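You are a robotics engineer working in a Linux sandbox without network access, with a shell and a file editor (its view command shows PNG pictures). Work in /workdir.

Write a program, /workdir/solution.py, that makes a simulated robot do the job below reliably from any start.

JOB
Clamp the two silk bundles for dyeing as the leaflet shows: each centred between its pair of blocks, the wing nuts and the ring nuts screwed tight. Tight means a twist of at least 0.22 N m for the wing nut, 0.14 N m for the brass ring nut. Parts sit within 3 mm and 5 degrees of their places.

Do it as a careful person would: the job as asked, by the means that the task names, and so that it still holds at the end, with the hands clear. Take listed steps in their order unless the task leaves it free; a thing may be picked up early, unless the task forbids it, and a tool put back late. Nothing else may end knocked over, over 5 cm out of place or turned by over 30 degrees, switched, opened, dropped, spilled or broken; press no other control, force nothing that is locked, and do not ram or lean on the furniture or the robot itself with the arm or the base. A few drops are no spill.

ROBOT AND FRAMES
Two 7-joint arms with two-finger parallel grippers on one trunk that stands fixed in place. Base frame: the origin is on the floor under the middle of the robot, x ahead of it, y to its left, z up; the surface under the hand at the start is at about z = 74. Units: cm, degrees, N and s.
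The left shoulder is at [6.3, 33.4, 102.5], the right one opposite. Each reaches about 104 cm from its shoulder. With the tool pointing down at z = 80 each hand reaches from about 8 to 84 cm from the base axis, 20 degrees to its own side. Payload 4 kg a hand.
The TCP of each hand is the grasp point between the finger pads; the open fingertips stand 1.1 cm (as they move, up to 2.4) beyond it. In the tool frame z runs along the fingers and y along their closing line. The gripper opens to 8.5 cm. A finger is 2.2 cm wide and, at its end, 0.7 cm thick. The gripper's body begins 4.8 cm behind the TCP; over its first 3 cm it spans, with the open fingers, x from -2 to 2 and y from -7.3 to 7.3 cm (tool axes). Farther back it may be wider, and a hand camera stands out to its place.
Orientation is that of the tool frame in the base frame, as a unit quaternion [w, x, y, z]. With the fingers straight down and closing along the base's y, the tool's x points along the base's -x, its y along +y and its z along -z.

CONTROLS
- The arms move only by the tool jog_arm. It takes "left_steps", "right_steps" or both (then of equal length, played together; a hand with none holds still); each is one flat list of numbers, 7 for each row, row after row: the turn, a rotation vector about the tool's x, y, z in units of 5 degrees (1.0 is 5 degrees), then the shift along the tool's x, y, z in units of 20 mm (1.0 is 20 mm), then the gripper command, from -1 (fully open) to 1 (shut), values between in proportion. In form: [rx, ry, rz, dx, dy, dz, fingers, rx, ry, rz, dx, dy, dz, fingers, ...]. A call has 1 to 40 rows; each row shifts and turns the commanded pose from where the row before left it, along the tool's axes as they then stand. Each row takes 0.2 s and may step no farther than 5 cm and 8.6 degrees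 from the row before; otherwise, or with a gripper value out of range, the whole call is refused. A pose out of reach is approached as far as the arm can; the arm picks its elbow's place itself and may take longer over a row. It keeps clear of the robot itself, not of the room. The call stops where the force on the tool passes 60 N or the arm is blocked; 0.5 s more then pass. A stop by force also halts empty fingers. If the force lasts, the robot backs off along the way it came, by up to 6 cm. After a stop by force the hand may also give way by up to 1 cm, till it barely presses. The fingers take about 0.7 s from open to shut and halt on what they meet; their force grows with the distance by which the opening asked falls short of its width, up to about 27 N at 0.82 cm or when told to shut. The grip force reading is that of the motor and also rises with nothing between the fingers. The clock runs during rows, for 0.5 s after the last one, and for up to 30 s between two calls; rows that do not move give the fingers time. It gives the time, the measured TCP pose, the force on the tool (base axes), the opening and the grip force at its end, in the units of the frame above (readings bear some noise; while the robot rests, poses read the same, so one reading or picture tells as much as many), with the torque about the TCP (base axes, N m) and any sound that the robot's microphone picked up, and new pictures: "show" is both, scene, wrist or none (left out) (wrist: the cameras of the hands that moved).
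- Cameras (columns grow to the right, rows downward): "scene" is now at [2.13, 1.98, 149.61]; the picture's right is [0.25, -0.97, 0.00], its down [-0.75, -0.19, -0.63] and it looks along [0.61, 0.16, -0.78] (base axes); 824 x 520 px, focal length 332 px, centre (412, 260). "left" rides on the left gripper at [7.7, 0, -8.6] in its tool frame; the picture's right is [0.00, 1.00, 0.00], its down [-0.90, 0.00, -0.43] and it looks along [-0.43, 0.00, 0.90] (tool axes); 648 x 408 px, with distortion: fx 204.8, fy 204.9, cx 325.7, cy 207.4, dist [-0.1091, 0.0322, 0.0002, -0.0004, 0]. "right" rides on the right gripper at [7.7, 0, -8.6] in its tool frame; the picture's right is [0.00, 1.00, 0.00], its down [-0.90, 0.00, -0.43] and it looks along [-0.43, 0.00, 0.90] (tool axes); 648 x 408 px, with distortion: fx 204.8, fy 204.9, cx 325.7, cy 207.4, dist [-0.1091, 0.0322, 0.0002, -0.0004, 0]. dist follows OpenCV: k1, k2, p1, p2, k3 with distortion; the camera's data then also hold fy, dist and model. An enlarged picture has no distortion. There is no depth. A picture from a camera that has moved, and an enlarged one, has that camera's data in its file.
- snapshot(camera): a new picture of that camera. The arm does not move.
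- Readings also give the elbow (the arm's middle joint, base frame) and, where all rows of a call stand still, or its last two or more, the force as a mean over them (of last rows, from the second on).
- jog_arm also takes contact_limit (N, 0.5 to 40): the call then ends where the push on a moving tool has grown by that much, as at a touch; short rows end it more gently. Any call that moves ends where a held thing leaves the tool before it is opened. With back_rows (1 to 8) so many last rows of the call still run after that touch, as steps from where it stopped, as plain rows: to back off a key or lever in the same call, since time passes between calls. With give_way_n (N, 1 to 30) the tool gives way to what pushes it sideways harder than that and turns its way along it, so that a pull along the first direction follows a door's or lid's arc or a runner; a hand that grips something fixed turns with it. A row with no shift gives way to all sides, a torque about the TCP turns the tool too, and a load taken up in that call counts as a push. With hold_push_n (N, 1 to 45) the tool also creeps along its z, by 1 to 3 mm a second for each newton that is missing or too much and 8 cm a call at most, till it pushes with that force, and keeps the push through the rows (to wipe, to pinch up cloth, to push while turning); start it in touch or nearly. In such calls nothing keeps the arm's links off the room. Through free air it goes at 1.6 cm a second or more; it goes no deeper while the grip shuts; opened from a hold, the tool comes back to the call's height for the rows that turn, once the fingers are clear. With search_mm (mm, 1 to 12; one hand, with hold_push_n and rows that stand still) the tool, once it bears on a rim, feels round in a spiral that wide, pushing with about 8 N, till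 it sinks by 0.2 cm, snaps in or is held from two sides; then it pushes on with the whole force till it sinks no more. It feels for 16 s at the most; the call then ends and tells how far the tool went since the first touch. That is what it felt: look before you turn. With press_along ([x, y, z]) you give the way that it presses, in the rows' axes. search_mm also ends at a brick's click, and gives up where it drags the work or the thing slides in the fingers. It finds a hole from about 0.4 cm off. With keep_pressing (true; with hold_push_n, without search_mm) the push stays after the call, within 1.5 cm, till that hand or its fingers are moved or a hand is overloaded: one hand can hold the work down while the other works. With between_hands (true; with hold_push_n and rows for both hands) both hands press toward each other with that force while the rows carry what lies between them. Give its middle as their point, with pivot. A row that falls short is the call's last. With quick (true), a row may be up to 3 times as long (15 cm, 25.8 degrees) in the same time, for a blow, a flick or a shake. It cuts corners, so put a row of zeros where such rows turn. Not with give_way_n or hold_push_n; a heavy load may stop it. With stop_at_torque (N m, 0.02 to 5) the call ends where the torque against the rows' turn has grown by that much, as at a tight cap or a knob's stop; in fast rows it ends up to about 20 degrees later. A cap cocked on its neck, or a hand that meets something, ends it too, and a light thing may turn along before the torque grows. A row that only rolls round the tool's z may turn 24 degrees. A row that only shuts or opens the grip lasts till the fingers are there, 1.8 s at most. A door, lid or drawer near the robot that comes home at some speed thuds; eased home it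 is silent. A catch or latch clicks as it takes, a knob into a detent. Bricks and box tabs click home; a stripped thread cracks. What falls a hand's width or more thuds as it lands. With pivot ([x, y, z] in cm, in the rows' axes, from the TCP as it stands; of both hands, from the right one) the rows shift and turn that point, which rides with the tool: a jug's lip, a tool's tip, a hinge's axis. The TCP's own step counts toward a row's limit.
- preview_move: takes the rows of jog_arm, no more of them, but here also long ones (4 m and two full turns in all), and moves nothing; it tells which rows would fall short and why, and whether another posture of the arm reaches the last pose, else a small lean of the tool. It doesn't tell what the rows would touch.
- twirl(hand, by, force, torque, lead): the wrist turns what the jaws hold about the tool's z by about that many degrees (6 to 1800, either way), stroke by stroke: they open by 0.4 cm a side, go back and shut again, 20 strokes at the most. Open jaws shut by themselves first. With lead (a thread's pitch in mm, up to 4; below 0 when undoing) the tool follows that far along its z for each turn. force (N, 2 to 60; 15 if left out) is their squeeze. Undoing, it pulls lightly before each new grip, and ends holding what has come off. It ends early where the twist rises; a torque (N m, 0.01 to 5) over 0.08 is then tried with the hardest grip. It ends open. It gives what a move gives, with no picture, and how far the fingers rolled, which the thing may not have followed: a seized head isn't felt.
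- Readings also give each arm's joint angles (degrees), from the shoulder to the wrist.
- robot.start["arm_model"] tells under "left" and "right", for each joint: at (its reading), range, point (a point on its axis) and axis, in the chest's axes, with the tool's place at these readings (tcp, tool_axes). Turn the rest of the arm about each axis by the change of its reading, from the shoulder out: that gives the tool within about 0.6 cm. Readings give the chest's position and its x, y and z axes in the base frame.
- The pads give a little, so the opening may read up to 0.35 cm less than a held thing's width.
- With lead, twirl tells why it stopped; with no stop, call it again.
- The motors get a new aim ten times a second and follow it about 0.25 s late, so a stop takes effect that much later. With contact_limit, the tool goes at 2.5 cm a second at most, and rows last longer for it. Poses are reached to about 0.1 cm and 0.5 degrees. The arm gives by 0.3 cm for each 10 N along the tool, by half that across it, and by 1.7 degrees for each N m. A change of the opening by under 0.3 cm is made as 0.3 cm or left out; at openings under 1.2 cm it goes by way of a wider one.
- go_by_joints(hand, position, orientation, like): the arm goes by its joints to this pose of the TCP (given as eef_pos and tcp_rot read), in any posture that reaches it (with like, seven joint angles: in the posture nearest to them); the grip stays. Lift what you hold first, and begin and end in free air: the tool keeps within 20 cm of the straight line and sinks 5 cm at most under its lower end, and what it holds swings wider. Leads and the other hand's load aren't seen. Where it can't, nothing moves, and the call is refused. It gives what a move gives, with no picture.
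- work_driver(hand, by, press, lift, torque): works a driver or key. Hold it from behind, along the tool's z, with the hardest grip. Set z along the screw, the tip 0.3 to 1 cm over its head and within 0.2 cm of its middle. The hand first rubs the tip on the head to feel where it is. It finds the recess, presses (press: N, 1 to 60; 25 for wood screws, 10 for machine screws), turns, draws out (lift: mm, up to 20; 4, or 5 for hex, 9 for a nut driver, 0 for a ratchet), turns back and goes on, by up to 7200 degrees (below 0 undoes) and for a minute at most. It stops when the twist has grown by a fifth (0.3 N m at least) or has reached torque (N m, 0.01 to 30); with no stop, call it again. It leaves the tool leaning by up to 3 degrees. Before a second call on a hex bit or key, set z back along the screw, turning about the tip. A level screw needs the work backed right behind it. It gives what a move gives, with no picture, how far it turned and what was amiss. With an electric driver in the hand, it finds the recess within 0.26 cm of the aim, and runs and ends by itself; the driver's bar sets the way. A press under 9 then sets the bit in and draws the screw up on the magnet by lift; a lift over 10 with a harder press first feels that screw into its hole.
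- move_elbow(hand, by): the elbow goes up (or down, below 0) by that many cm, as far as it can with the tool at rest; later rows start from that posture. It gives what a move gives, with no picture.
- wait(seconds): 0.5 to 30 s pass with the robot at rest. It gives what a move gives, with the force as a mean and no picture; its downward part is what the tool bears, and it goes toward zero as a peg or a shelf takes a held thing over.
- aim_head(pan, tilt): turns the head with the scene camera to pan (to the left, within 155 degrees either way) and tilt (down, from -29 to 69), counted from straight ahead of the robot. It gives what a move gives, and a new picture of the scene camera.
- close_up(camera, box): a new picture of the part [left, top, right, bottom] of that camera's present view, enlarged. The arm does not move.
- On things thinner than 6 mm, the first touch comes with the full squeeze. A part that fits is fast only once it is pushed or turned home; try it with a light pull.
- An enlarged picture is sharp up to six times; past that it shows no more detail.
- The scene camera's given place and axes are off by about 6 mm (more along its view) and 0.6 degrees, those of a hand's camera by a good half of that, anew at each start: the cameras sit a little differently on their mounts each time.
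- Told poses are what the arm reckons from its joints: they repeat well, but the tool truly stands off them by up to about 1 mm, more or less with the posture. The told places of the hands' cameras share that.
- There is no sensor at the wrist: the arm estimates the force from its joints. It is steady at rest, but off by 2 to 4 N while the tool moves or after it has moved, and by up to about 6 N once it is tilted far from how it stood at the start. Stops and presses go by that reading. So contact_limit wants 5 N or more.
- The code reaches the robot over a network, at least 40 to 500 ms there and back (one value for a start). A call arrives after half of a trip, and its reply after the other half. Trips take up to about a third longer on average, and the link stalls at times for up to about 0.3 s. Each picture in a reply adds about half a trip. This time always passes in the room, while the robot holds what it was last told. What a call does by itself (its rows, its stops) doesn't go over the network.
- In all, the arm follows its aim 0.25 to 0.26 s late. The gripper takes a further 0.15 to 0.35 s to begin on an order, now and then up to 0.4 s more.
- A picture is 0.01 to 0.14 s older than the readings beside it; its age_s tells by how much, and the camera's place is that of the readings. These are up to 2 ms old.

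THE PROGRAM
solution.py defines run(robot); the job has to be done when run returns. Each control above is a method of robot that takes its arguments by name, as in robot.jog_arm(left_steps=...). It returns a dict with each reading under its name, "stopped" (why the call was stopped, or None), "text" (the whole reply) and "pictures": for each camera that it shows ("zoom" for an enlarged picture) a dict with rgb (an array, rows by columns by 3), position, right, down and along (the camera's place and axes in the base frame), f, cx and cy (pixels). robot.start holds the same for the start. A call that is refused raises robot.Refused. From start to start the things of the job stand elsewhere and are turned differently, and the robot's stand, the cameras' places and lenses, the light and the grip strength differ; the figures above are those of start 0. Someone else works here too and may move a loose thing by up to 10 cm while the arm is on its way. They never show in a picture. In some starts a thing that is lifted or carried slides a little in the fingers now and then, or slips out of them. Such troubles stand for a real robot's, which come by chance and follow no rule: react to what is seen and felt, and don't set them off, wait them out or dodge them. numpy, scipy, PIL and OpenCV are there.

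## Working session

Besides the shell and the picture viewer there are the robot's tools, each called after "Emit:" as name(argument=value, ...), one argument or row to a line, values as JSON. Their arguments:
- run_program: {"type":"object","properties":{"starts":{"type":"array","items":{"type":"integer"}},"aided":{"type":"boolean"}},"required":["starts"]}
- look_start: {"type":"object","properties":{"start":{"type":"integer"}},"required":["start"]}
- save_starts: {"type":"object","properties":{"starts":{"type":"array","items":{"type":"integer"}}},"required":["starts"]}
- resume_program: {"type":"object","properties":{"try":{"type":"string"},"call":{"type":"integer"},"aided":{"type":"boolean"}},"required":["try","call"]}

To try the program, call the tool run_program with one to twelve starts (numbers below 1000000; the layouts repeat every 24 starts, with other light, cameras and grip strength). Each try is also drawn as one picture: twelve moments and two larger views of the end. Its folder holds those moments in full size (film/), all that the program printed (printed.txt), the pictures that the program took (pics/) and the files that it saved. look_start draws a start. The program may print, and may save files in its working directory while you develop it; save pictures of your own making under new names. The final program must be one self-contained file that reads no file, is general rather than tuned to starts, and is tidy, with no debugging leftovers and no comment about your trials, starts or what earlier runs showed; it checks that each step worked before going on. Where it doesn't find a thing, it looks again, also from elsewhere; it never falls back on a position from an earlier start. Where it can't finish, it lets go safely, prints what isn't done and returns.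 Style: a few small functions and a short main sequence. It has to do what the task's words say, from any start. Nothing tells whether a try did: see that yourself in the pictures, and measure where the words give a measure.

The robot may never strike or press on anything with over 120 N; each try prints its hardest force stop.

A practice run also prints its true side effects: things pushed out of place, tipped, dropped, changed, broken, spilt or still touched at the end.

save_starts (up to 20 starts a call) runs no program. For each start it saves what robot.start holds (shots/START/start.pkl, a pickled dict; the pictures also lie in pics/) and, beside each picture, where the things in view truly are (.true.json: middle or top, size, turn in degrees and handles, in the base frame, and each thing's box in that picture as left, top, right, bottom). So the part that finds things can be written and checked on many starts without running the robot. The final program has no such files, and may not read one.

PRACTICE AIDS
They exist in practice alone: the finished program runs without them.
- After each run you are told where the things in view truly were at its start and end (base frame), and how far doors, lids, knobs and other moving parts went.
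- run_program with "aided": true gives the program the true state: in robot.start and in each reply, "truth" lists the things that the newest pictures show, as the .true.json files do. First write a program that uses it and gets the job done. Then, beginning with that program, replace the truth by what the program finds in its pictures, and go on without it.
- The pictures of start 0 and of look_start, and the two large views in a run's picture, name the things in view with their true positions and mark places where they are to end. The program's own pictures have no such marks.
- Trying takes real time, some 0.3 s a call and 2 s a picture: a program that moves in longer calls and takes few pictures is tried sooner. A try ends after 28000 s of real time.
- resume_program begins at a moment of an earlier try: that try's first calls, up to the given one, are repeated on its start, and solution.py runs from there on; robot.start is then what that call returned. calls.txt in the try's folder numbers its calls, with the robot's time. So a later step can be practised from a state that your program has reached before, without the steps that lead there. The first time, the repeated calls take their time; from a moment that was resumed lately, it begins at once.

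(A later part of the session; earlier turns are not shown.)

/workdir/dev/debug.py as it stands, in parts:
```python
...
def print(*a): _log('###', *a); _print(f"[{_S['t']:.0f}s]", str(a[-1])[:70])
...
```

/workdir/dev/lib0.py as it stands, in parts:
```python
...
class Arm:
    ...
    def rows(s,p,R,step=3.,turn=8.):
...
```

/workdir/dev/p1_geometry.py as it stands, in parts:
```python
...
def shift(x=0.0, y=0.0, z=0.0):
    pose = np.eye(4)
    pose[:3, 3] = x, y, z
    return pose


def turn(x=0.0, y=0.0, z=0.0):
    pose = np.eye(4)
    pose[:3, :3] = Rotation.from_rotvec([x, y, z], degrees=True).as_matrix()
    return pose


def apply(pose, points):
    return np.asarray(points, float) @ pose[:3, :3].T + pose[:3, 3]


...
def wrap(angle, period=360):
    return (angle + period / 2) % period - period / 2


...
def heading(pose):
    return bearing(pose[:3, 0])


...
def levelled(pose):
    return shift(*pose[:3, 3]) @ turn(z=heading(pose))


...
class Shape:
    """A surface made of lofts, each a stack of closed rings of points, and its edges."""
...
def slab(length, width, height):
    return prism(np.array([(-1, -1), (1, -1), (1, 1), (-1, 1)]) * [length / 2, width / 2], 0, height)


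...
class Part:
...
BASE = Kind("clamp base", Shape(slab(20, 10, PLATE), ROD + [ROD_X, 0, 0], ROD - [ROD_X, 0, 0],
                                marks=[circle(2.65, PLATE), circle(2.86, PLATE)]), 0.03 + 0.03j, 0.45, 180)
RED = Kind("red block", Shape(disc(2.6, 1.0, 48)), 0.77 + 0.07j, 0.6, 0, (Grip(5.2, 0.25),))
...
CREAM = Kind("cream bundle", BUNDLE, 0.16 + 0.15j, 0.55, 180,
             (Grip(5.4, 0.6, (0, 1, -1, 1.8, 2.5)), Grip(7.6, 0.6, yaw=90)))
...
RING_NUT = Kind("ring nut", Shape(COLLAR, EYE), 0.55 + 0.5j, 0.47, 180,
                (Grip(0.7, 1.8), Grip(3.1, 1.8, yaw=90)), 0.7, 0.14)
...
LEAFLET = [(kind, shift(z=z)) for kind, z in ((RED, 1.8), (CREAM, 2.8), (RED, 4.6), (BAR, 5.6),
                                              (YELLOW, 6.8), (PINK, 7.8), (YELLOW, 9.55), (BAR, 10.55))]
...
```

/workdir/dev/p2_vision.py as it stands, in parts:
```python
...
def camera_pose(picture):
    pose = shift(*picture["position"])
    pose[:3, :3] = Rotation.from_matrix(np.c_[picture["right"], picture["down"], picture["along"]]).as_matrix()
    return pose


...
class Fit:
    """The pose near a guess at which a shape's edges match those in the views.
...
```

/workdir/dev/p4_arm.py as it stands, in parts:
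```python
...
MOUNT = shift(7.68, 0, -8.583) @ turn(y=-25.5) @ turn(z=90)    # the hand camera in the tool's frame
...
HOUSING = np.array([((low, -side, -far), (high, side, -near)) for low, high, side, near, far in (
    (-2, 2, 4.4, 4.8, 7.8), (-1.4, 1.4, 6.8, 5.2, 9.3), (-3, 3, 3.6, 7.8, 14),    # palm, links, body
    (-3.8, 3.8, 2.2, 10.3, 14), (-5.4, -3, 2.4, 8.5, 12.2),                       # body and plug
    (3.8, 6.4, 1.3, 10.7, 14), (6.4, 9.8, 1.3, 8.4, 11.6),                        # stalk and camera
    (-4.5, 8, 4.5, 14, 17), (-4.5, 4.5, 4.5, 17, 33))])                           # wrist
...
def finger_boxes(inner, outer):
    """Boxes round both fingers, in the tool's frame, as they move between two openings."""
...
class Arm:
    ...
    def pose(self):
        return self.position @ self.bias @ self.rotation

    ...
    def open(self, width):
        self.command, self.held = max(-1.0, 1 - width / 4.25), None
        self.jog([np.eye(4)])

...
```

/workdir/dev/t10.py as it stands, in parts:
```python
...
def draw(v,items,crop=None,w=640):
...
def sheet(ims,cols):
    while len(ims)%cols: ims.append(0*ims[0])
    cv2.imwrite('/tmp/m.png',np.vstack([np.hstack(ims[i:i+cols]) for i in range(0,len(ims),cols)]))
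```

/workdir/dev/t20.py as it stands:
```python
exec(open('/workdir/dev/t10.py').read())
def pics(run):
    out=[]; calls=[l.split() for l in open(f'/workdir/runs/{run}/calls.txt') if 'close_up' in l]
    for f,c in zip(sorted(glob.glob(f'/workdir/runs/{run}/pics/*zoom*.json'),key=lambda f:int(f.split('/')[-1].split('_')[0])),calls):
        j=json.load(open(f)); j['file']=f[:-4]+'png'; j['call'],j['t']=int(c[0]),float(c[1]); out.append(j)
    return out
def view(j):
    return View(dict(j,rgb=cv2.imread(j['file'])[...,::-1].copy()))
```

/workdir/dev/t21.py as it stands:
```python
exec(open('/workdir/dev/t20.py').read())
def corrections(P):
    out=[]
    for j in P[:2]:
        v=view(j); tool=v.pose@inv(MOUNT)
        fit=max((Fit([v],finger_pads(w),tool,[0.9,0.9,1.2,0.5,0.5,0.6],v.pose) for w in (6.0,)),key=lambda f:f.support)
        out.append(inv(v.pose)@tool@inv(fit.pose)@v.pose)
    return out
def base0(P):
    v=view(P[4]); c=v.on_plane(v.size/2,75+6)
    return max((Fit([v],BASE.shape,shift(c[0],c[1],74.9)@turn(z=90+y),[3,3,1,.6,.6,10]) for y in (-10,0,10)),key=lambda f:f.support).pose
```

Emit:
run_program(
  starts=[389,390,391,392,393,394,395,396,397,398],
)

```text
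start 389: the program ran to its end; ended at 2361 s after 1375 calls; force stops 0; side effects: none; picture: runs/053_start389/film.png
truly, at the start (base frame, cm): clamp base middle [64.5, -3.5, 82.7], turned -90.0 degrees; red round block middle [77.5, -21.0, 75.4], turned 90.0 degrees; red round block middle [69.5, -31.8, 75.4], turned 102.0 degrees; cream silk bundle middle [57.5, 14.0, 75.8], turned 93.0 degrees; clamp bar middle [84.4, 25.5, 75.4], turned -167.0 degrees; yellow square block middle [77.2, -29.4, 75.4], turned -134.0 degrees; yellow square block middle [68.0, -21.0, 75.4], turned 90.0 degrees; pink silk bundle middle [57.5, 25.2, 75.8], turned 88.0 degrees; clamp bar middle [68.0, 19.0, 75.5], turned 90.0 degrees; steel washer middle [77.5, 0.5, 75.8], turned 90.0 degrees; steel washer middle [77.5, -7.5, 75.8], turned 90.0 degrees; wing nut middle [61.0, -20.5, 75.8], turned 90.0 degrees; brass ring nut middle [61.0, -30.5, 77.0], turned 90.0 degrees; wing nut middle [55.5, -20.5, 75.8], turned 90.0 degrees; brass ring nut middle [55.5, -30.5, 77.0], turned 90.0 degrees; blue work board middle [67.0, -3.5, 74.8], turned -90.0 degrees
truly, at the end (base frame, cm): clamp base middle [65.6, -4.1, 82.7], turned -97.0 degrees; red round block middle [65.7, -4.1, 80.0], turned 101.0 degrees; red round block middle [65.7, -4.1, 77.2], turned 123.0 degrees; cream silk bundle middle [65.7, -4.1, 78.6], turned 84.0 degrees; clamp bar middle [65.6, -4.0, 86.0], turned 83.0 degrees; yellow square block middle [65.6, -4.1, 85.0], turned -97.0 degrees; yellow square block middle [65.6, -4.1, 82.2], turned 83.0 degrees; pink silk bundle middle [65.6, -3.9, 83.6], turned 83.0 degrees; clamp bar middle [65.7, -4.1, 81.1], turned 84.0 degrees;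 steel washer middle [64.8, -11.5, 86.8], turned 143.0 degrees; steel washer middle [66.5, 3.4, 86.8], turned 98.0 degrees; wing nut middle [64.8, -11.5, 87.9], turned -133.0 degrees; brass ring nut middle [64.8, -11.5, 91.7], turned 85.0 degrees; wing nut middle [66.5, 3.4, 87.9], turned 64.0 degrees; brass ring nut middle [66.5, 3.4, 91.7], turned -97.0 degrees; blue tie-dyed t-shirt middle [67.2, -60.4, 77.2], its own corners (two of the hem, then the upper outer ends) [[75.1, -59.9, 74.1], [67.9, -60.8, 74.1], [62.3, -50.6, 74.1], [72.7, -68.1, 74.1]], the middle of its top edge [58.8, -58.2, 74.5], 20% lying open
The clamp is built and tight.

start 390: the program ran to its end; ended at 2679 s after 1329 calls; force stops 0; side effects: none; picture: runs/053_start390/film.png
truly, at the start (base frame, cm): clamp base middle [64.5, 1.5, 82.7], turned -90.0 degrees; red round block middle [77.5, -16.0, 75.4], turned 90.0 degrees; red round block middle [68.0, -26.0, 75.4], turned 90.0 degrees; cream silk bundle middle [57.5, 19.0, 75.8], turned 93.0 degrees; clamp bar middle [77.5, 24.0, 75.5], turned 90.0 degrees; yellow square block middle [77.5, -26.0, 75.4], turned 90.0 degrees; yellow square block middle [70.0, -17.6, 75.4], turned -146.0 degrees; pink silk bundle middle [58.7, 31.8, 75.8], turned 67.0 degrees; clamp bar middle [68.0, 24.0, 75.5], turned 90.0 degrees; steel washer middle [77.5, 5.5, 75.8], turned 90.0 degrees; steel washer middle [77.5, -2.5, 75.8], turned 90.0 degrees; wing nut middle [61.0, -15.5, 75.8], turned 90.0 degrees; brass ring nut middle [61.0, -25.5, 77.0], turned 90.0 degrees; wing nut middle [55.5, -15.5, 75.8], turned 90.0 degrees; brass ring nut middle [55.0, -24.3, 77.0], turned -19.0 degrees; blue work board middle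 [67.0, 1.5, 74.8], turned -90.0 degrees
truly, at the end (base frame, cm): clamp base middle [65.3, 1.4, 82.7], turned -91.0 degrees; red round block middle [65.4, 1.4, 80.0], turned 119.0 degrees; red round block middle [65.2, 1.4, 77.2], turned 90.0 degrees; cream silk bundle middle [65.3, 1.4, 78.6], turned 88.0 degrees; clamp bar middle [65.2, 1.5, 86.0], turned 89.0 degrees; yellow square block middle [65.4, 1.5, 82.2], turned 178.0 degrees; yellow square block middle [65.3, 1.5, 84.9], turned -91.0 degrees; pink silk bundle middle [65.3, 1.5, 83.6], turned -93.0 degrees; clamp bar middle [65.3, 1.5, 81.1], turned 88.0 degrees; steel washer middle [65.1, -6.1, 86.8], turned 89.0 degrees; steel washer middle [65.5, 9.0, 86.8], turned 104.0 degrees; wing nut middle [65.5, 8.9, 87.9], turned -32.0 degrees; brass ring nut middle [65.5, 8.9, 91.7], turned -91.0 degrees; wing nut middle [65.1, -6.1, 87.9], turned 123.0 degrees; brass ring nut middle [65.1, -6.1, 91.7], turned 89.0 degrees; blue tie-dyed t-shirt middle [67.2, -55.4, 77.2], its own corners (two of the hem, then the upper outer ends) [[75.1, -54.9, 74.1], [67.9, -55.8, 74.1], [62.3, -45.6, 74.1], [72.7, -63.1, 74.1]], the middle of its top edge [58.8, -53.2, 74.5], 20% lying open
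The clamp is built and tight.

start 391: the program ran to its end; ended at 2332 s after 1230 calls; force stops 0; side effects: none; picture: runs/053_start391/film.png
truly, at the start (base frame, cm): clamp base middle [65.9, 12.9, 82.7], turned 89.0 degrees; red round block middle [77.5, -1.0, 75.4], turned 90.0 degrees; red round block middle [68.4, -9.8, 75.4], turned 64.0 degrees; cream silk bundle middle [57.5, 34.0, 75.8], turned 93.0 degrees; clamp bar middle [77.5, 39.0, 75.5], turned 90.0 degrees; yellow square block middle [77.5, -11.0, 75.4], turned 90.0 degrees; yellow square block middle [68.0, -1.0, 75.4], turned 90.0 degrees; pink silk bundle middle [58.3, 45.9, 75.8], turned -4.0 degrees; clamp bar middle [67.4, 42.7, 75.5], turned -97.0 degrees; steel washer middle [77.5, 20.5, 75.8], turned 90.0 degrees; steel washer middle [77.5, 12.5, 75.8], turned 90.0 degrees; wing nut middle [61.0, -0.5, 75.8], turned 90.0 degrees; brass ring nut middle [61.0, -10.5, 77.0], turned 90.0 degrees; wing nut middle [56.4, 1.0, 75.8], turned -141.0 degrees; brass ring nut middle [55.5, -10.5, 77.0], turned 90.0 degrees; blue work board middle [67.0, 16.5, 74.8], turned -90.0 degrees
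truly, at the end (base frame, cm): clamp base middle [66.1, 13.1, 82.7], turned 87.0 degrees; red round block middle [66.1, 13.1, 80.0], turned 71.0 degrees; red round block middle [66.1, 13.2, 77.2], turned 46.0 degrees; cream silk bundle middle [66.1, 13.1, 78.6], turned 87.0 degrees; clamp bar middle [66.1, 13.2, 81.1], turned -93.0 degrees; yellow square block middle [66.1, 13.1, 84.9], turned 87.0 degrees; yellow square block middle [66.0, 13.1, 82.2], turned 87.0 degrees; pink silk bundle middle [66.0, 13.1, 83.6], turned -93.0 degrees; clamp bar middle [66.1, 13.1, 86.0], turned 87.0 degrees; steel washer middle [65.7, 5.7, 86.8], turned 87.0 degrees; steel washer middle [66.5, 20.6, 86.8], turned 72.0 degrees; wing nut middle [66.5, 20.6, 87.9], turned 30.0 degrees; brass ring nut middle [66.5, 20.6, 91.7], turned 87.0 degrees; wing nut middle [65.7, 5.6, 87.9], turned -115.0 degrees; brass ring nut middle [65.7, 5.6, 91.7], turned 87.0 degrees; blue tie-dyed t-shirt middle [67.2, -40.4, 77.2], its own corners (two of the hem, then the upper outer ends) [[75.1, -39.9, 74.1], [67.9, -40.9, 74.1], [62.2, -30.6, 74.1], [72.7, -48.1, 74.1]], the middle of its top edge [58.8, -38.2, 74.5], 20% lying open
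The clamp is built and tight.

start 392: the program ran to its end; ended at 2058 s after 1233 calls; force stops 0; side effects: none; picture: runs/053_start392/film.png
truly, at the start (base frame, cm): clamp base middle [64.5, 16.5, 82.7], turned -90.0 degrees; red round block middle [77.5, -1.0, 75.4], turned 90.0 degrees; red round block middle [69.2, -11.1, 75.4], turned 90.0 degrees; cream silk bundle middle [57.5, 34.0, 75.8], turned 93.0 degrees; clamp bar middle [76.6, 44.2, 75.5], turned 99.0 degrees; yellow square block middle [77.5, -11.0, 75.4], turned 90.0 degrees; yellow square block middle [68.0, -1.0, 75.4], turned 90.0 degrees; pink silk bundle middle [58.9, 46.0, 75.8], turned -1.0 degrees; clamp bar middle [68.0, 39.0, 75.5], turned 90.0 degrees; steel washer middle [77.5, 20.5, 75.8], turned 90.0 degrees; steel washer middle [77.5, 12.5, 75.8], turned 90.0 degrees; wing nut middle [61.0, -0.5, 75.8], turned 90.0 degrees; brass ring nut middle [61.0, -10.5, 77.0], turned 90.0 degrees; wing nut middle [55.5, -0.5, 75.8], turned 90.0 degrees; brass ring nut middle [55.5, -10.5, 77.0], turned 90.0 degrees; blue work board middle [67.0, 16.5, 74.8], turned -90.0 degrees
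truly, at the end (base frame, cm): clamp base middle [64.9, 16.3, 82.7], turned -89.0 degrees; red round block middle [64.9, 16.4, 80.0], turned 59.0 degrees; red round block middle [64.8, 16.3, 77.2], turned 165.0 degrees; cream silk bundle middle [64.9, 16.3, 78.6], turned 90.0 degrees; clamp bar middle [64.9, 16.3, 86.0], turned 91.0 degrees; yellow square block middle [65.0, 16.2, 85.0], turned 91.0 degrees; yellow square block middle [65.0, 16.3, 82.2], turned 91.0 degrees; pink silk bundle middle [65.0, 16.4, 83.6], turned -89.0 degrees; clamp bar middle [65.0, 16.3, 81.1], turned -89.0 degrees; steel washer middle [65.0, 8.8, 86.8], turned 76.0 degrees; steel washer middle [64.8, 23.8, 86.8], turned 91.0 degrees; wing nut middle [64.8, 23.8, 87.9], turned 77.0 degrees; brass ring nut middle [64.8, 23.8, 91.7], turned 60.0 degrees; wing nut middle [65.0, 8.8, 87.9], turned 47.0 degrees; brass ring nut middle [65.0, 8.8, 91.7], turned 90.0 degrees; blue tie-dyed t-shirt middle [67.2, -40.4, 77.2], its own corners (two of the hem, then the upper outer ends) [[75.1, -39.9, 74.1], [67.9, -40.8, 74.1], [62.3, -30.6, 74.1], [72.7, -48.1, 74.1]], the middle of its top edge [58.8, -38.2, 74.5], 20% lying open
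The clamp is built and tight.

start 393: the program ran to its end; ended at 2479 s after 1291 calls; force stops 0; side effects: none; picture: runs/053_start393/film.png
truly, at the start (base frame, cm): clamp base middle [59.5, 16.5, 82.7], turned -90.0 degrees; red round block middle [72.5, -1.0, 75.4], turned 90.0 degrees; red round block middle [64.1, -11.9, 75.4], turned 41.0 degrees; cream silk bundle middle [53.6, 32.2, 75.8], turned -20.0 degrees; clamp bar middle [73.9, 33.4, 75.5], turned -99.0 degrees; yellow square block middle [74.4, -10.9, 75.4], turned -85.0 degrees; yellow square block middle [63.0, -1.0, 75.4], turned 90.0 degrees; pink silk bundle middle [52.5, 45.2, 75.8], turned 88.0 degrees; clamp bar middle [63.0, 39.0, 75.5], turned 90.0 degrees; steel washer middle [72.5, 20.5, 75.8], turned 90.0 degrees; steel washer middle [72.5, 12.5, 75.8], turned 90.0 degrees; wing nut middle [56.0, -0.5, 75.8], turned 90.0 degrees; brass ring nut middle [56.0, -10.5, 77.0], turned 90.0 degrees; wing nut middle [50.5, -0.5, 75.8], turned 90.0 degrees; brass ring nut middle [50.5, -10.5, 77.0], turned 90.0 degrees; blue work board middle [62.0, 16.5, 74.8], turned -90.0 degrees
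truly, at the end (base frame, cm): clamp base middle [59.7, 16.4, 82.7], turned -92.0 degrees; red round block middle [59.7, 16.5, 77.2], turned 71.0 degrees; red round block middle [59.7, 16.4, 80.0], turned 66.0 degrees; cream silk bundle middle [59.6, 16.3, 78.6], turned -93.0 degrees; clamp bar middle [59.8, 16.4, 86.0], turned 87.0 degrees; yellow square block middle [59.7, 16.4, 85.0], turned -2.0 degrees; yellow square block middle [59.7, 16.3, 82.2], turned 87.0 degrees; pink silk bundle middle [59.7, 16.4, 83.6], turned -93.0 degrees; clamp bar middle [59.8, 16.5, 81.1], turned -93.0 degrees; steel washer middle [60.1, 23.9, 86.8], turned 87.0 degrees; steel washer middle [59.3, 8.8, 86.8], turned 115.0 degrees; wing nut middle [59.4, 8.9, 87.9], turned 51.0 degrees; brass ring nut middle [60.1, 23.9, 91.7], turned 89.0 degrees; wing nut middle [60.1, 23.9, 87.9], turned 81.0 degrees; brass ring nut middle [59.4, 8.9, 91.7], turned 88.0 degrees; blue tie-dyed t-shirt middle [62.2, -40.4, 77.2], its own corners (two of the hem, then the upper outer ends) [[70.1, -39.9, 74.1], [62.9, -40.9, 74.1], [57.2, -30.6, 74.1], [67.7, -48.1, 74.1]], the middle of its top edge [53.8, -38.2, 74.5], 20% lying open
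Trouble: the red block is not where it was
The clamp is built and tight.

start 394: the program ran to its end; ended at 2333 s after 1317 calls; force stops 0; side effects: none; picture: runs/053_start394/film.png
truly, at the start (base frame, cm): clamp base middle [64.5, 6.5, 82.7], turned -90.0 degrees; red round block middle [77.5, -11.0, 75.4], turned 90.0 degrees; red round block middle [68.0, -21.0, 75.4], turned 90.0 degrees; cream silk bundle middle [57.5, 24.0, 75.8], turned 93.0 degrees; clamp bar middle [77.5, 29.0, 75.5], turned 90.0 degrees; yellow square block middle [77.5, -21.0, 75.4], turned 90.0 degrees; yellow square block middle [68.0, -11.0, 75.4], turned 90.0 degrees; pink silk bundle middle [57.5, 35.2, 75.8], turned 88.0 degrees; clamp bar middle [68.0, 29.0, 75.5], turned 90.0 degrees; steel washer middle [77.5, 10.5, 75.8], turned 90.0 degrees; steel washer middle [77.5, 2.5, 75.8], turned 90.0 degrees; wing nut middle [61.0, -10.5, 75.8], turned 90.0 degrees; brass ring nut middle [61.0, -20.5, 77.0], turned 90.0 degrees; wing nut middle [55.3, -8.5, 75.8], turned -179.0 degrees; brass ring nut middle [55.5, -20.5, 77.0], turned 90.0 degrees; blue work board middle [67.0, 6.5, 74.8], turned -90.0 degrees
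truly, at the end (base frame, cm): clamp base middle [65.3, 6.2, 82.7], turned -92.0 degrees; red round block middle [65.3, 6.3, 77.2], turned 118.0 degrees; red round block middle [65.3, 6.1, 80.0], turned 118.0 degrees; cream silk bundle middle [65.2, 6.1, 78.6], turned 88.0 degrees; clamp bar middle [65.2, 6.1, 86.0], turned 88.0 degrees; yellow square block middle [65.2, 6.1, 82.2], turned 178.0 degrees; yellow square block middle [65.3, 6.1, 85.0], turned 88.0 degrees; pink silk bundle middle [65.2, 6.3, 83.6], turned -92.0 degrees; clamp bar middle [65.2, 6.3, 81.1], turned 88.0 degrees; steel washer middle [65.0, -1.4, 86.8], turned 39.0 degrees; steel washer middle [65.5, 13.7, 86.8], turned 88.0 degrees; wing nut middle [65.5, 13.7, 87.9], turned 50.0 degrees; brass ring nut middle [65.5, 13.7, 91.7], turned -91.0 degrees; wing nut middle [65.0, -1.3, 87.9], turned -98.0 degrees; brass ring nut middle [65.0, -1.3, 91.7], turned 88.0 degrees; blue tie-dyed t-shirt middle [67.2, -50.4, 77.2], its own corners (two of the hem, then the upper outer ends) [[75.1, -49.9, 74.1], [67.9, -50.8, 74.1], [62.3, -40.6, 74.1], [72.7, -58.1, 74.1]], the middle of its top edge [58.8, -48.2, 74.5], 20% lying open
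The clamp is built and tight.

start 395: the program ran to its end; ended at 2325 s after 1333 calls; force stops 0; side effects: none; picture: runs/053_start395/film.png
truly, at the start (base frame, cm): clamp base middle [64.5, 6.5, 82.7], turned -90.0 degrees; red round block middle [77.5, -11.0, 75.4], turned 90.0 degrees; red round block middle [68.0, -20.1, 75.4], turned 81.0 degrees; cream silk bundle middle [57.5, 24.0, 75.8], turned 93.0 degrees; clamp bar middle [77.5, 29.0, 75.5], turned 90.0 degrees; yellow square block middle [77.5, -21.0, 75.4], turned 90.0 degrees; yellow square block middle [68.0, -11.0, 75.4], turned 90.0 degrees; pink silk bundle middle [56.6, 33.3, 75.8], turned 169.0 degrees; clamp bar middle [68.0, 29.0, 75.5], turned 90.0 degrees; steel washer middle [77.5, 10.5, 75.8], turned 90.0 degrees; steel washer middle [77.5, 2.5, 75.8], turned 90.0 degrees; wing nut middle [61.0, -10.5, 75.8], turned 90.0 degrees; brass ring nut middle [61.0, -20.5, 77.0], turned 90.0 degrees; wing nut middle [54.7, -11.6, 75.8], turned -97.0 degrees; brass ring nut middle [55.5, -20.5, 77.0], turned 90.0 degrees; blue work board middle [67.0, 6.5, 74.8], turned -90.0 degrees
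truly, at the end (base frame, cm): clamp base middle [65.1, 6.6, 82.7], turned -92.0 degrees; red round block middle [65.1, 6.6, 80.0], turned 108.0 degrees; cream silk bundle middle [65.2, 6.7, 78.6], turned 87.0 degrees; clamp bar middle [65.1, 6.6, 86.0], turned 88.0 degrees; yellow square block middle [65.1, 6.5, 82.2], turned 177.0 degrees; yellow square block middle [65.2, 6.5, 85.0], turned 88.0 degrees; pink silk bundle middle [65.1, 6.5, 83.6], turned 88.0 degrees; clamp bar middle [65.1, 6.5, 81.1], turned 88.0 degrees; steel washer middle [64.8, -0.9, 86.8], turned -3.0 degrees; steel washer middle [65.4, 14.1, 86.8], turned 88.0 degrees; wing nut middle [65.4, 14.0, 87.9], turned 47.0 degrees; brass ring nut middle [65.4, 14.0, 91.7], turned -92.0 degrees; wing nut middle [64.8, -0.9, 87.9], turned -75.0 degrees; brass ring nut middle [64.8, -0.9, 91.7], turned 88.0 degrees; blue tie-dyed t-shirt middle [67.2, -50.4, 77.2], its own corners (two of the hem, then the upper outer ends) [[75.1, -49.9, 74.1], [67.9, -50.8, 74.1], [62.3, -40.6, 74.1], [72.7, -58.1, 74.1]], the middle of its top edge [58.8, -48.2, 74.5], 20% lying open
The clamp is built and tight.

start 396: the program ran to its end; ended at 2357 s after 1412 calls; force stops 0; side effects: none; picture: runs/053_start396/film.png
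truly, at the start (base frame, cm): clamp base middle [64.5, 1.5, 82.7], turned -90.0 degrees; red round block middle [77.5, -16.0, 75.4], turned 90.0 degrees; red round block middle [68.0, -26.0, 75.4], turned 90.0 degrees; cream silk bundle middle [58.9, 17.9, 75.8], turned 98.0 degrees; clamp bar middle [77.5, 24.0, 75.5], turned 90.0 degrees; yellow square block middle [78.4, -24.5, 75.4], turned -123.0 degrees; yellow square block middle [68.0, -16.0, 75.4], turned 90.0 degrees; pink silk bundle middle [57.5, 30.2, 75.8], turned 88.0 degrees; clamp bar middle [68.0, 24.0, 75.5], turned 90.0 degrees; steel washer middle [77.5, 5.5, 75.8], turned 90.0 degrees; steel washer middle [77.5, -2.5, 75.8], turned 90.0 degrees; wing nut middle [62.4, -13.8, 75.8], turned 99.0 degrees; brass ring nut middle [61.1, -23.7, 77.0], turned -65.0 degrees; wing nut middle [55.5, -15.5, 75.8], turned 90.0 degrees; brass ring nut middle [56.3, -23.7, 77.0], turned 36.0 degrees; blue work board middle [67.0, 1.5, 74.8], turned -90.0 degrees
truly, at the end (base frame, cm): clamp base middle [65.1, 1.9, 82.7], turned -90.0 degrees; red round block middle [65.1, 1.8, 80.0], turned 90.0 degrees; red round block middle [65.2, 1.8, 77.2], turned 120.0 degrees; cream silk bundle middle [65.1, 1.8, 78.6], turned 90.0 degrees; clamp bar middle [65.1, 1.9, 86.0], turned 91.0 degrees; yellow square block middle [65.0, 1.8, 85.0], turned 0.0 degrees; yellow square block middle [65.0, 1.8, 82.2], turned 180.0 degrees; pink silk bundle middle [65.0, 1.9, 83.6], turned 90.0 degrees; clamp bar middle [65.2, 1.9, 81.1], turned 90.0 degrees; steel washer middle [65.1, -5.7, 86.8], turned 89.0 degrees; steel washer middle [65.0, 9.4, 86.8], turned 149.0 degrees; wing nut middle [65.1, 9.4, 87.9], turned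 -120.0 degrees; brass ring nut middle [65.1, 9.4, 91.7], turned 90.0 degrees; wing nut middle [65.2, -5.6, 87.9], turned 72.0 degrees; brass ring nut middle [65.2, -5.6, 91.7], turned 91.0 degrees; blue tie-dyed t-shirt middle [67.2, -55.4, 77.2], its own corners (two of the hem, then the upper outer ends) [[75.1, -54.9, 74.1], [67.9, -55.9, 74.1], [62.2, -45.6, 74.1], [72.7, -63.1, 74.1]], the middle of its top edge [58.8, -53.2, 74.5], 20% lying open
Trouble: the clamp bar has slipped out of the fingers
The clamp is built and tight.

start 397: the program ran to its end; ended at 2637 s after 1360 calls; force stops 0; side effects: none; picture: runs/053_start397/film.png
truly, at the start (base frame, cm): clamp base middle [59.5, 11.5, 82.7], turned -90.0 degrees; red round block middle [72.5, -6.0, 75.4], turned 90.0 degrees; red round block middle [63.0, -16.0, 75.4], turned 90.0 degrees; cream silk bundle middle [52.5, 29.0, 75.8], turned 93.0 degrees; clamp bar middle [72.5, 34.0, 75.5], turned 90.0 degrees; yellow square block middle [74.3, -14.2, 75.4], turned -40.0 degrees; yellow square block middle [64.3, -5.7, 75.4], turned 143.0 degrees; pink silk bundle middle [52.5, 40.2, 75.8], turned 88.0 degrees; clamp bar middle [63.0, 34.0, 75.5], turned 90.0 degrees; steel washer middle [72.5, 15.5, 75.8], turned 90.0 degrees; steel washer middle [72.5, 7.5, 75.8], turned 90.0 degrees; wing nut middle [55.6, -3.5, 75.8], turned -58.0 degrees; brass ring nut middle [56.0, -15.5, 77.0], turned 90.0 degrees; wing nut middle [50.5, -5.5, 75.8], turned 90.0 degrees; brass ring nut middle [50.5, -15.5, 77.0], turned 90.0 degrees; blue work board middle [62.0, 11.5, 74.8], turned -90.0 degrees
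truly, at the end (base frame, cm): clamp base middle [59.4, 11.8, 82.7], turned -90.0 degrees; red round block middle [59.5, 11.7, 80.0], turned 90.0 degrees; red round block middle [59.4, 11.7, 77.2], turned 121.0 degrees; cream silk bundle middle [59.4, 11.8, 78.6], turned 90.0 degrees; clamp bar middle [59.4, 11.9, 86.0], turned -90.0 degrees; yellow square block middle [59.4, 11.7, 85.0], turned 1.0 degrees; yellow square block middle [59.4, 11.7, 82.2], turned 91.0 degrees; pink silk bundle middle [59.4, 11.8, 83.6], turned -91.0 degrees; clamp bar middle [59.5, 11.8, 81.1], turned -90.0 degrees; steel washer middle [59.4, 4.2, 86.8], turned 44.0 degrees; steel washer middle [59.4, 19.4, 86.8], turned 75.0 degrees; wing nut middle [59.4, 19.3, 87.9], turned -114.0 degrees; brass ring nut middle [59.4, 19.3, 91.7], turned 89.0 degrees; wing nut middle [59.4, 4.3, 87.9], turned 50.0 degrees; brass ring nut middle [59.4, 4.3, 91.7], turned 89.0 degrees; blue tie-dyed t-shirt middle [62.2, -45.4, 77.2], its own corners (two of the hem, then the upper outer ends) [[70.1, -44.9, 74.1], [62.9, -45.9, 74.1], [57.2, -35.6, 74.1], [67.7, -53.1, 74.1]], the middle of its top edge [53.8, -43.2, 74.5], 20% lying open
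Trouble: the ring nut has slipped out of the fingers
The clamp is built and tight.

start 398: the program ran to its end; ended at 2217 s after 1314 calls; force stops 0; side effects: none; picture: runs/053_start398/film.png
truly, at the start (base frame, cm): clamp base middle [59.5, -3.5, 82.7], turned -90.0 degrees; red round block middle [72.5, -21.0, 75.4], turned 90.0 degrees; red round block middle [63.0, -31.0, 75.4], turned 90.0 degrees; cream silk bundle middle [52.5, 14.0, 75.8], turned 93.0 degrees; clamp bar middle [72.5, 19.0, 75.5], turned 90.0 degrees; yellow square block middle [73.9, -28.6, 75.4], turned 162.0 degrees; yellow square block middle [63.5, -22.3, 75.4], turned 101.0 degrees; pink silk bundle middle [54.3, 27.2, 75.8], turned 21.0 degrees; clamp bar middle [63.0, 19.0, 75.5], turned 90.0 degrees; steel washer middle [72.5, 0.5, 75.8], turned 90.0 degrees; steel washer middle [72.5, -7.5, 75.8], turned 90.0 degrees; wing nut middle [55.9, -21.7, 75.8], turned -4.0 degrees; brass ring nut middle [56.0, -30.5, 77.0], turned 90.0 degrees; wing nut middle [50.5, -20.5, 75.8], turned 90.0 degrees; brass ring nut middle [50.5, -30.5, 77.0], turned 90.0 degrees; blue work board middle [62.0, -3.5, 74.8], turned -90.0 degrees
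truly, at the end (base frame, cm): clamp base middle [59.5, -4.1, 82.7], turned -87.0 degrees; red round block middle [59.5, -4.1, 80.0], turned 60.0 degrees; red round block middle [59.6, -4.2, 77.2], turned 108.0 degrees; cream silk bundle middle [59.5, -4.1, 78.6], turned 93.0 degrees; clamp bar middle [59.5, -4.0, 86.0], turned 93.0 degrees; yellow square block middle [59.5, -4.0, 85.0], turned -88.0 degrees; yellow square block middle [59.5, -4.1, 82.2], turned -177.0 degrees; pink silk bundle middle [59.5, -4.0, 83.6], turned -87.0 degrees; clamp bar middle [59.4, -4.1, 81.1], turned 93.0 degrees; steel washer middle [59.8, -11.6, 86.8], turned 77.0 degrees; steel washer middle [59.1, 3.4, 86.8], turned 88.0 degrees; wing nut middle [59.2, 3.4, 87.9], turned 47.0 degrees; brass ring nut middle [59.9, -11.6, 91.7], turned 92.0 degrees; wing nut middle [59.9, -11.6, 87.9], turned 91.0 degrees; brass ring nut middle [59.2, 3.4, 91.7], turned -88.0 degrees; blue tie-dyed t-shirt middle [62.2, -60.4, 77.2], its own corners (two of the hem, then the upper outer ends) [[70.1, -59.9, 74.1], [62.9, -60.8, 74.1], [57.3, -50.6, 74.1], [67.7, -68.1, 74.1]], the middle of its top edge [53.8, -58.2, 74.5], 20% lying open
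The clamp is built and tight.
```

```bash
cd /workdir; cat > /tmp/y3.py <<'E'
exec(open('/workdir/dev/t21.py').read())
P=pics('053_start392'); ims=[]
for j in P:
    tool=camera_pose(j)@inv(MOUNT)
    if tool[2,2]<-0.999 and 92<tool[2,3]<95 and j['f']>500:
        print(j['call'],j['t'],np.round(tool[:3,3],2),round(heading(tool)))
        if tool[1,3]>16:
            im=cv2.resize(cv2.imread(j['file']),(480,302)); cv2.putText(im,f"{j['call']} h{heading(tool):.0f}",(5,20),0,.7,(0,255,255),2); ims.append(im)
sheet(ims[-6:],3)
E
python3 /tmp/y3.py; tail -75 runs/053_start392/calls.txt | cut -c1-160; ls runs/053_start392/film
```

```text
85 138.0 [64.21 24.14 93.9 ] -89
99 157.3 [64.38 24.25 93.9 ] -90
238 339.3 [64.48 24.17 93.84] -90
871 1372.1 [64.65  9.05 94.4 ] 48
878 1390.5 [64.69  8.99 94.08] 47
886 1410.2 [64.74  8.95 94.59] 47
894 1428.2 [64.78  8.82 94.56] 47
903 1447.0 [64.86  8.94 94.53] 47
910 1463.8 [64.8   8.89 94.46] 47
917 1482.0 [64.83  8.82 94.41] 48
928 1503.2 [64.8   8.82 94.27] 47
935 1521.8 [64.76  8.78 94.33] 48
950 1558.6 [64.91  8.9  94.15] 48
974 1593.0 [64.91  8.68 94.3 ] 47
1002 1629.2 [64.79  8.76 94.04] 46
1023 1658.7 [65.08  8.73 94.12] 61
1067 1732.8 [64.41 23.8  94.32] 60
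1075 1752.1 [64.46 23.57 94.27] 61
1082 1769.5 [64.43 23.67 94.16] 61
1092 1789.8 [64.57 23.56 94.39] 60
1100 1808.9 [64.66 23.77 94.01] 60
1108 1828.9 [64.69 23.55 94.66] 61
1115 1849.6 [64.59 23.61 94.55] 61
1122 1868.7 [64.67 23.52 94.39] 61
1129 1887.2 [64.71 23.68 94.54] 61
1143 1921.0 [64.88 23.72 94.34] 60
1169 1960.6 [64.65 23.71 94.51] 51
1194 1996.8 [64.74 23.68 94.28] 51
1219 2031.0 [64.62 23.78 94.07] 53
1159 1944.3 s jog_arm
1160 1945.5 s jog_arm
1161 1946.7 s jog_arm
1162 1947.9 s jog_arm
1163 1949.1 s jog_arm
1164 1950.3 s jog_arm
1165 1951.4 s jog_arm
1166 1952.6 s jog_arm
1167 1955.6 s jog_arm
1168 1960.6 s jog_arm
1169 1960.6 s close_up
1170 1960.8 s close_up
1171 1964.8 s jog_arm
1172 1965.6 s jog_arm
1173 1967.4 s jog_arm
1174 1968.6 s jog_arm
1175 1969.8 s jog_arm
1176 1970.9 s jog_arm
1177 1972.1 s jog_arm
1178 1973.3 s jog_arm
1179 1974.5 s jog_arm
1180 1975.7 s jog_arm
1181 1977.6 s jog_arm
1182 1978.8 s jog_arm
1183 1980.0 s jog_arm
1184 1981.2 s jog_arm
1185 1982.3 s jog_arm
1186 1983.5 s jog_arm
1187 1984.7 s jog_arm
1188 1985.9 s jog_arm
1189 1987.1 s jog_arm
1190 1988.3 s jog_arm
1191 1989.4 s jog_arm
1192 1991.8 s jog_arm
1193 1996.8 s jog_arm
1194 1996.8 s close_up
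1195 1996.9 s close_up
1196 2000.7 s jog_arm
1197 2001.5 s jog_arm
1198 2003.3 s jog_arm
1199 2004.5 s jog_arm
1200 2005.6 s jog_arm
1201 2006.8 s jog_arm
1202 2008.0 s jog_arm
1203 2009.2 s jog_arm
1204 2010.3 s jog_arm
1205 2011.5 s jog_arm
1206 2012.7 s jog_arm
1207 2013.9 s jog_arm
1208 2015.1 s jog_arm
1209 2016.2 s jog_arm
1210 2017.4 s jog_arm
1211 2018.6 s jog_arm
1212 2019.8 s jog_arm
1213 2021.0 s jog_arm
1214 2022.2 s jog_arm
1215 2023.3 s jog_arm
1216 2024.5 s jog_arm
1217 2025.9 s jog_arm
1218 2030.9 s jog_arm
1219 2031.0 s close_up
1220 2031.1 s close_up
1221 2035.4 s jog_arm
1222 2036.2 s jog_arm
1223 2038.0 s jog_arm
1224 2039.2 s jog_arm
1225 2040.5 s jog_arm
1226 2044.5 s jog_arm
1227 2048.6 s jog_arm
1228 2050.8 s go_by_joints
1229 2051.9 s jog_arm
1230 2053.1 s jog_arm
1231 2053.9 s jog_arm
1232 2057.1 s jog_arm
1233 2058.2 s go_by_joints
00_0s.png
01_52s.png
02_99s.png
03_197s.png
04_309s.png
05_472s.png
06_650s.png
07_807s.png
08_997s.png
09_1365s.png
10_1682s.png
11_2058s.png
```

View /tmp/m.png

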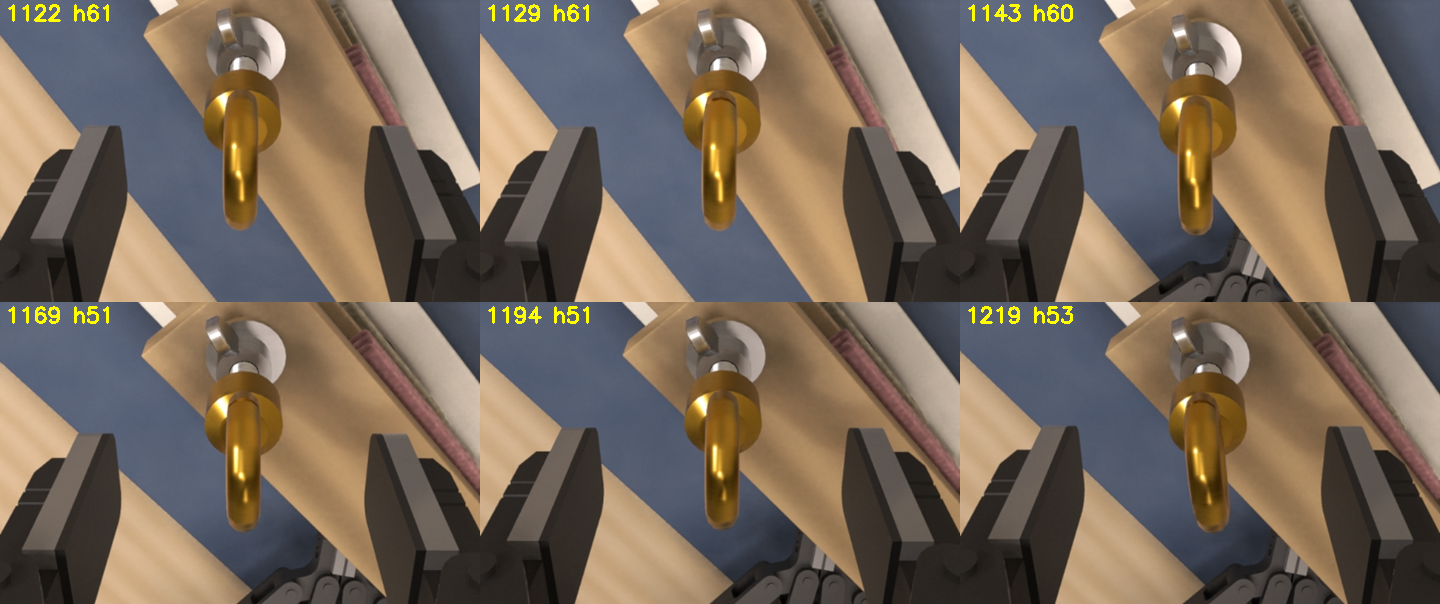

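View /workdir/runs/053_start395/film.png

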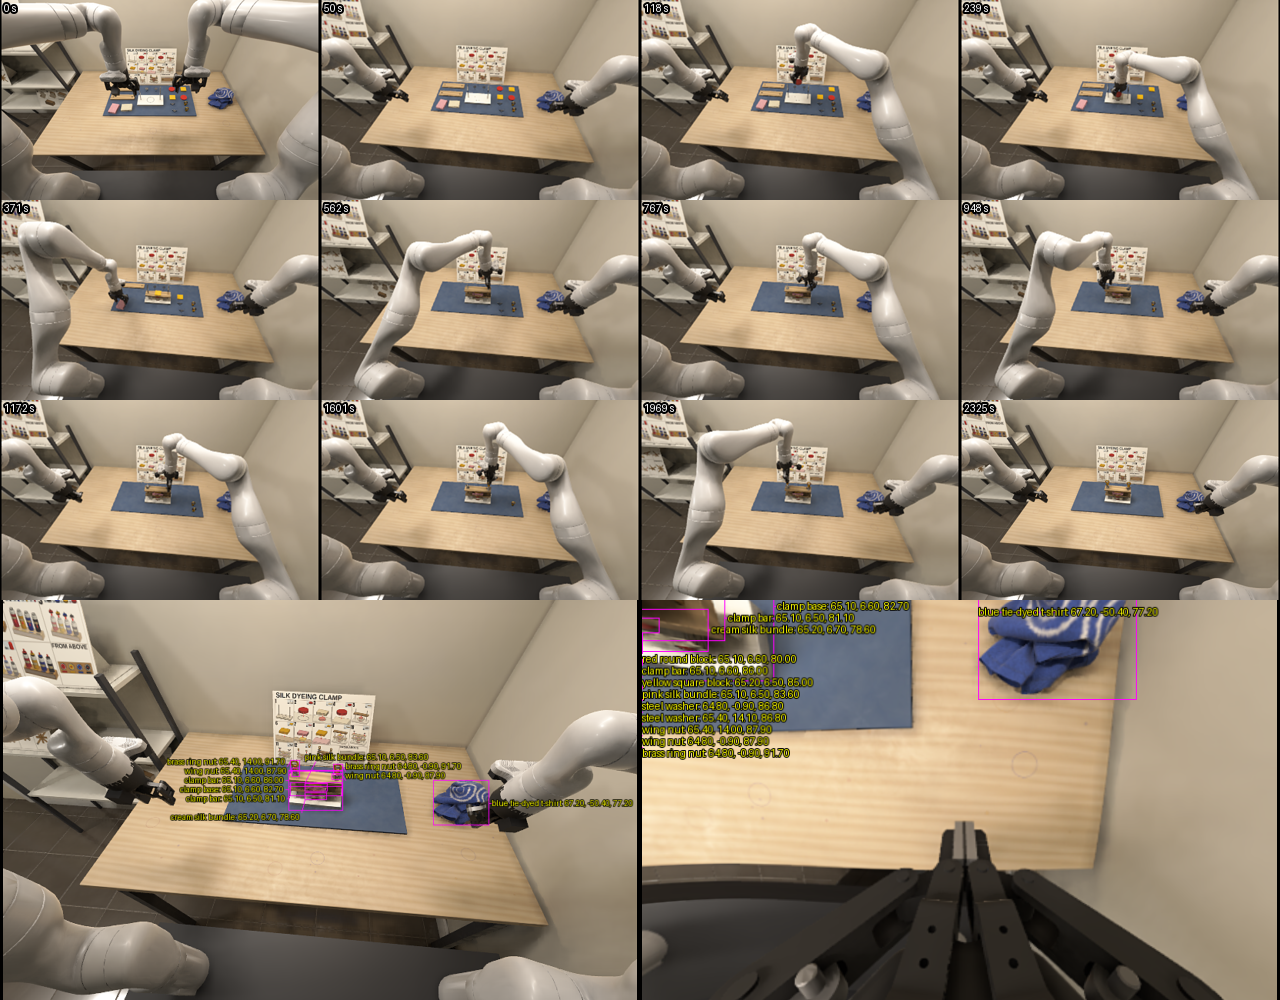

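```bash
cd /workdir; cat > /tmp/y4.py <<'E'
import sys,os
os.environ['OMP_NUM_THREADS']='1'
exec(open('/workdir/dev/t21.py').read())
cv2.setNumThreads(1)
END={389:(65.6,-4.1,83),390:(65.3,1.4,89),391:(66.1,13.1,87),392:(64.9,16.3,91),393:(59.7,16.4,88),394:(65.3,6.2,88),395:(65.1,6.6,88),396:(65.1,1.9,90),397:(59.4,11.8,90),398:(59.5,-4.1,93)}
for s in map(int,sys.argv[1:]):
    P=pics(f'053_start{s}'); C=corrections(P); x,y,h=END[s]
    base=shift(x,y,74.9)@turn(z=h); rows=[]
    idx=[i for i,j in enumerate(P) if j['f']>500 and j['call']>800 and (t:=camera_pose(j)@inv(MOUNT))[2,2]<-0.999 and 93<t[2,3]<95 and abs(t[1,3]-y-7.5)<2]
    for i in idx[-6:]:
        vs=[view(P[i+1]),view(P[i])]; tool=vs[1].pose@inv(MOUNT)
        boxes=np.concatenate([finger_boxes(5.4,5.4),HOUSING[:2]])
        for v in vs:
            v.pose=v.pose@C[0]; v.cover=[apply(tool,Shape(*[slab(*(b-a))+[*(a+b)[:2]/2,a[2]] for a,b in boxes]).triangles)]
        for slack in 1.0,0.5:
            cover=[Part(k,base@p).triangles for k,p in LEAFLET]; g=levelled(base)
            base=Fit(vs,BASE.shape,g,[slack,slack,slack/2,.6,.6,4*slack],shift(*g[:3,3])@turn(z=heading(tool)),cover).pose
        nut=base@LEAFLET[13][1]@shift(z=.1)@turn(z=heading(tool)-heading(base))
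        f=max((Fit(vs[1:],RING_NUT.shape,nut@turn(z=a),[0.002,.15,.3,0,0,10],shift(*nut[:3,3])@turn(z=heading(tool))) for a in (-15,0,15,30,45)),key=lambda f:f.support)
        r=inv(base)@f.pose; rows.append(f"{r[2,3]-14.73:.3f}@{wrap(heading(r),180):.0f}")
    print(s,' '.join(rows),flush=True)
E
python3 /tmp/y4.py 392 389 390 391 393 > /tmp/a.txt & python3 /tmp/y4.py 394 395 396 397 398 > /tmp/b.txt; wait; cat /tmp/a.txt /tmp/b.txt
```

```text
392 0.387@-31 0.275@-31 0.262@-30 0.072@-40 0.126@-41 0.087@-32
389 0.336@-42 0.294@-43 0.176@-44 0.170@-43 0.224@-52 0.162@-1
390 0.428@-41 0.373@-42 0.327@-41 0.365@-51 0.276@-52 0.091@-1
391 0.523@-31 0.450@-29 0.382@-29 0.285@-39 0.136@-39 0.212@-1
393 0.360@-28 0.249@-28 0.204@-28 0.087@-37 0.035@-37 0.072@0
394 0.487@-38 0.185@-37 0.181@-46 0.108@-47 0.050@-46 0.092@-1
395 0.358@-37 0.341@-36 0.305@-36 0.257@-46 0.199@-46 0.182@-1
396 0.546@-43 0.477@-44 0.414@-43 0.313@-42 0.358@-53 0.250@-2
397 0.583@-36 0.442@-35 0.405@-34 0.245@-44 0.443@-44 0.225@-2
398 0.316@45 0.248@45 0.224@44 0.117@44 0.074@44 0.084@-1
```

```bash
cd /workdir; cat > /tmp/y5.py <<'E'
exec(open('/workdir/dev/t21.py').read())
P=pics('053_start395'); C=corrections(P); base=shift(65.1,6.6,74.9)@turn(z=88); ims=[]
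J=[j for j in P if j['call']>900 and (t:=camera_pose(j)@inv(MOUNT))[2,2]>-0.75 and t[2,3]<84]
for j in J[-3:]:
    v=view(j); tool=v.pose@inv(MOUNT); v.pose=v.pose@C[int(tool[1,3]<6.6)]
    boxes=np.concatenate([finger_boxes(0,0),HOUSING[:2]]); v.cover=[apply(tool,Shape(*[slab(*(b-a))+[*(a+b)[:2]/2,a[2]] for a,b in boxes]).triangles)]
    cover=[Part(k,base@p).triangles for k,p in LEAFLET]
    b=Fit([v],BASE.shape,base,[.6,.6,.3,.6,.6,3],None,cover).pose
    cover=[Part(k,b@p).triangles for k,p in LEAFLET[1:]]
    f=Fit([v],RED.shape,b@LEAFLET[0][1],[.5,.5,0.002,0,0,0],None,cover)
    print(j['call'],f.support,(inv(b)@f.pose)[:3,3])
    ims.append(draw(v,[(RED.shape,b@LEAFLET[0][1],cover)],Part(CREAM,b@LEAFLET[1][1]).corners))
sheet(ims,len(ims))
E
python3 /tmp/y5.py
```

```text
1010 0.0 [0.  0.  1.8]
1235 0.0 [0.  0.  1.8]
```

View /tmp/m.png

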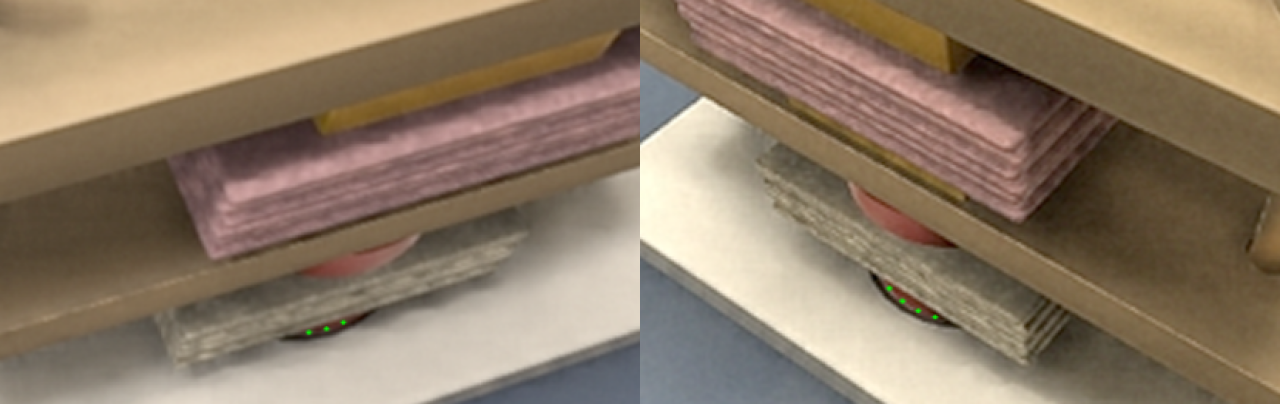

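```bash
cd /workdir; md5sum solution.py runs/053_start398/solution.py; grep -n "^import\|^from" solution.py; grep -niE "truth|debug|pickle|todo|\bstart [0-9]|earlier run|print\(" solution.py
```

```text
dae14f8d017d7beb6ac53081cf44e942  solution.py
dae14f8d017d7beb6ac53081cf44e942  runs/053_start398/solution.py
7:import contextlib
8:import copy
9:import itertools
10:from collections import Counter
11:from dataclasses import dataclass, replace
12:from functools import cached_property, lru_cache
14:import cv2
15:import numpy as np
16:from numpy.linalg import inv, norm
17:from scipy.ndimage import maximum_filter
18:from scipy.spatial.transform import Rotation
1679:            print("Trouble:", trouble)
1687:    print("Not done: " + "; ".join(step[0] for step in steps) if steps else "The clamp is built and tight.")
```

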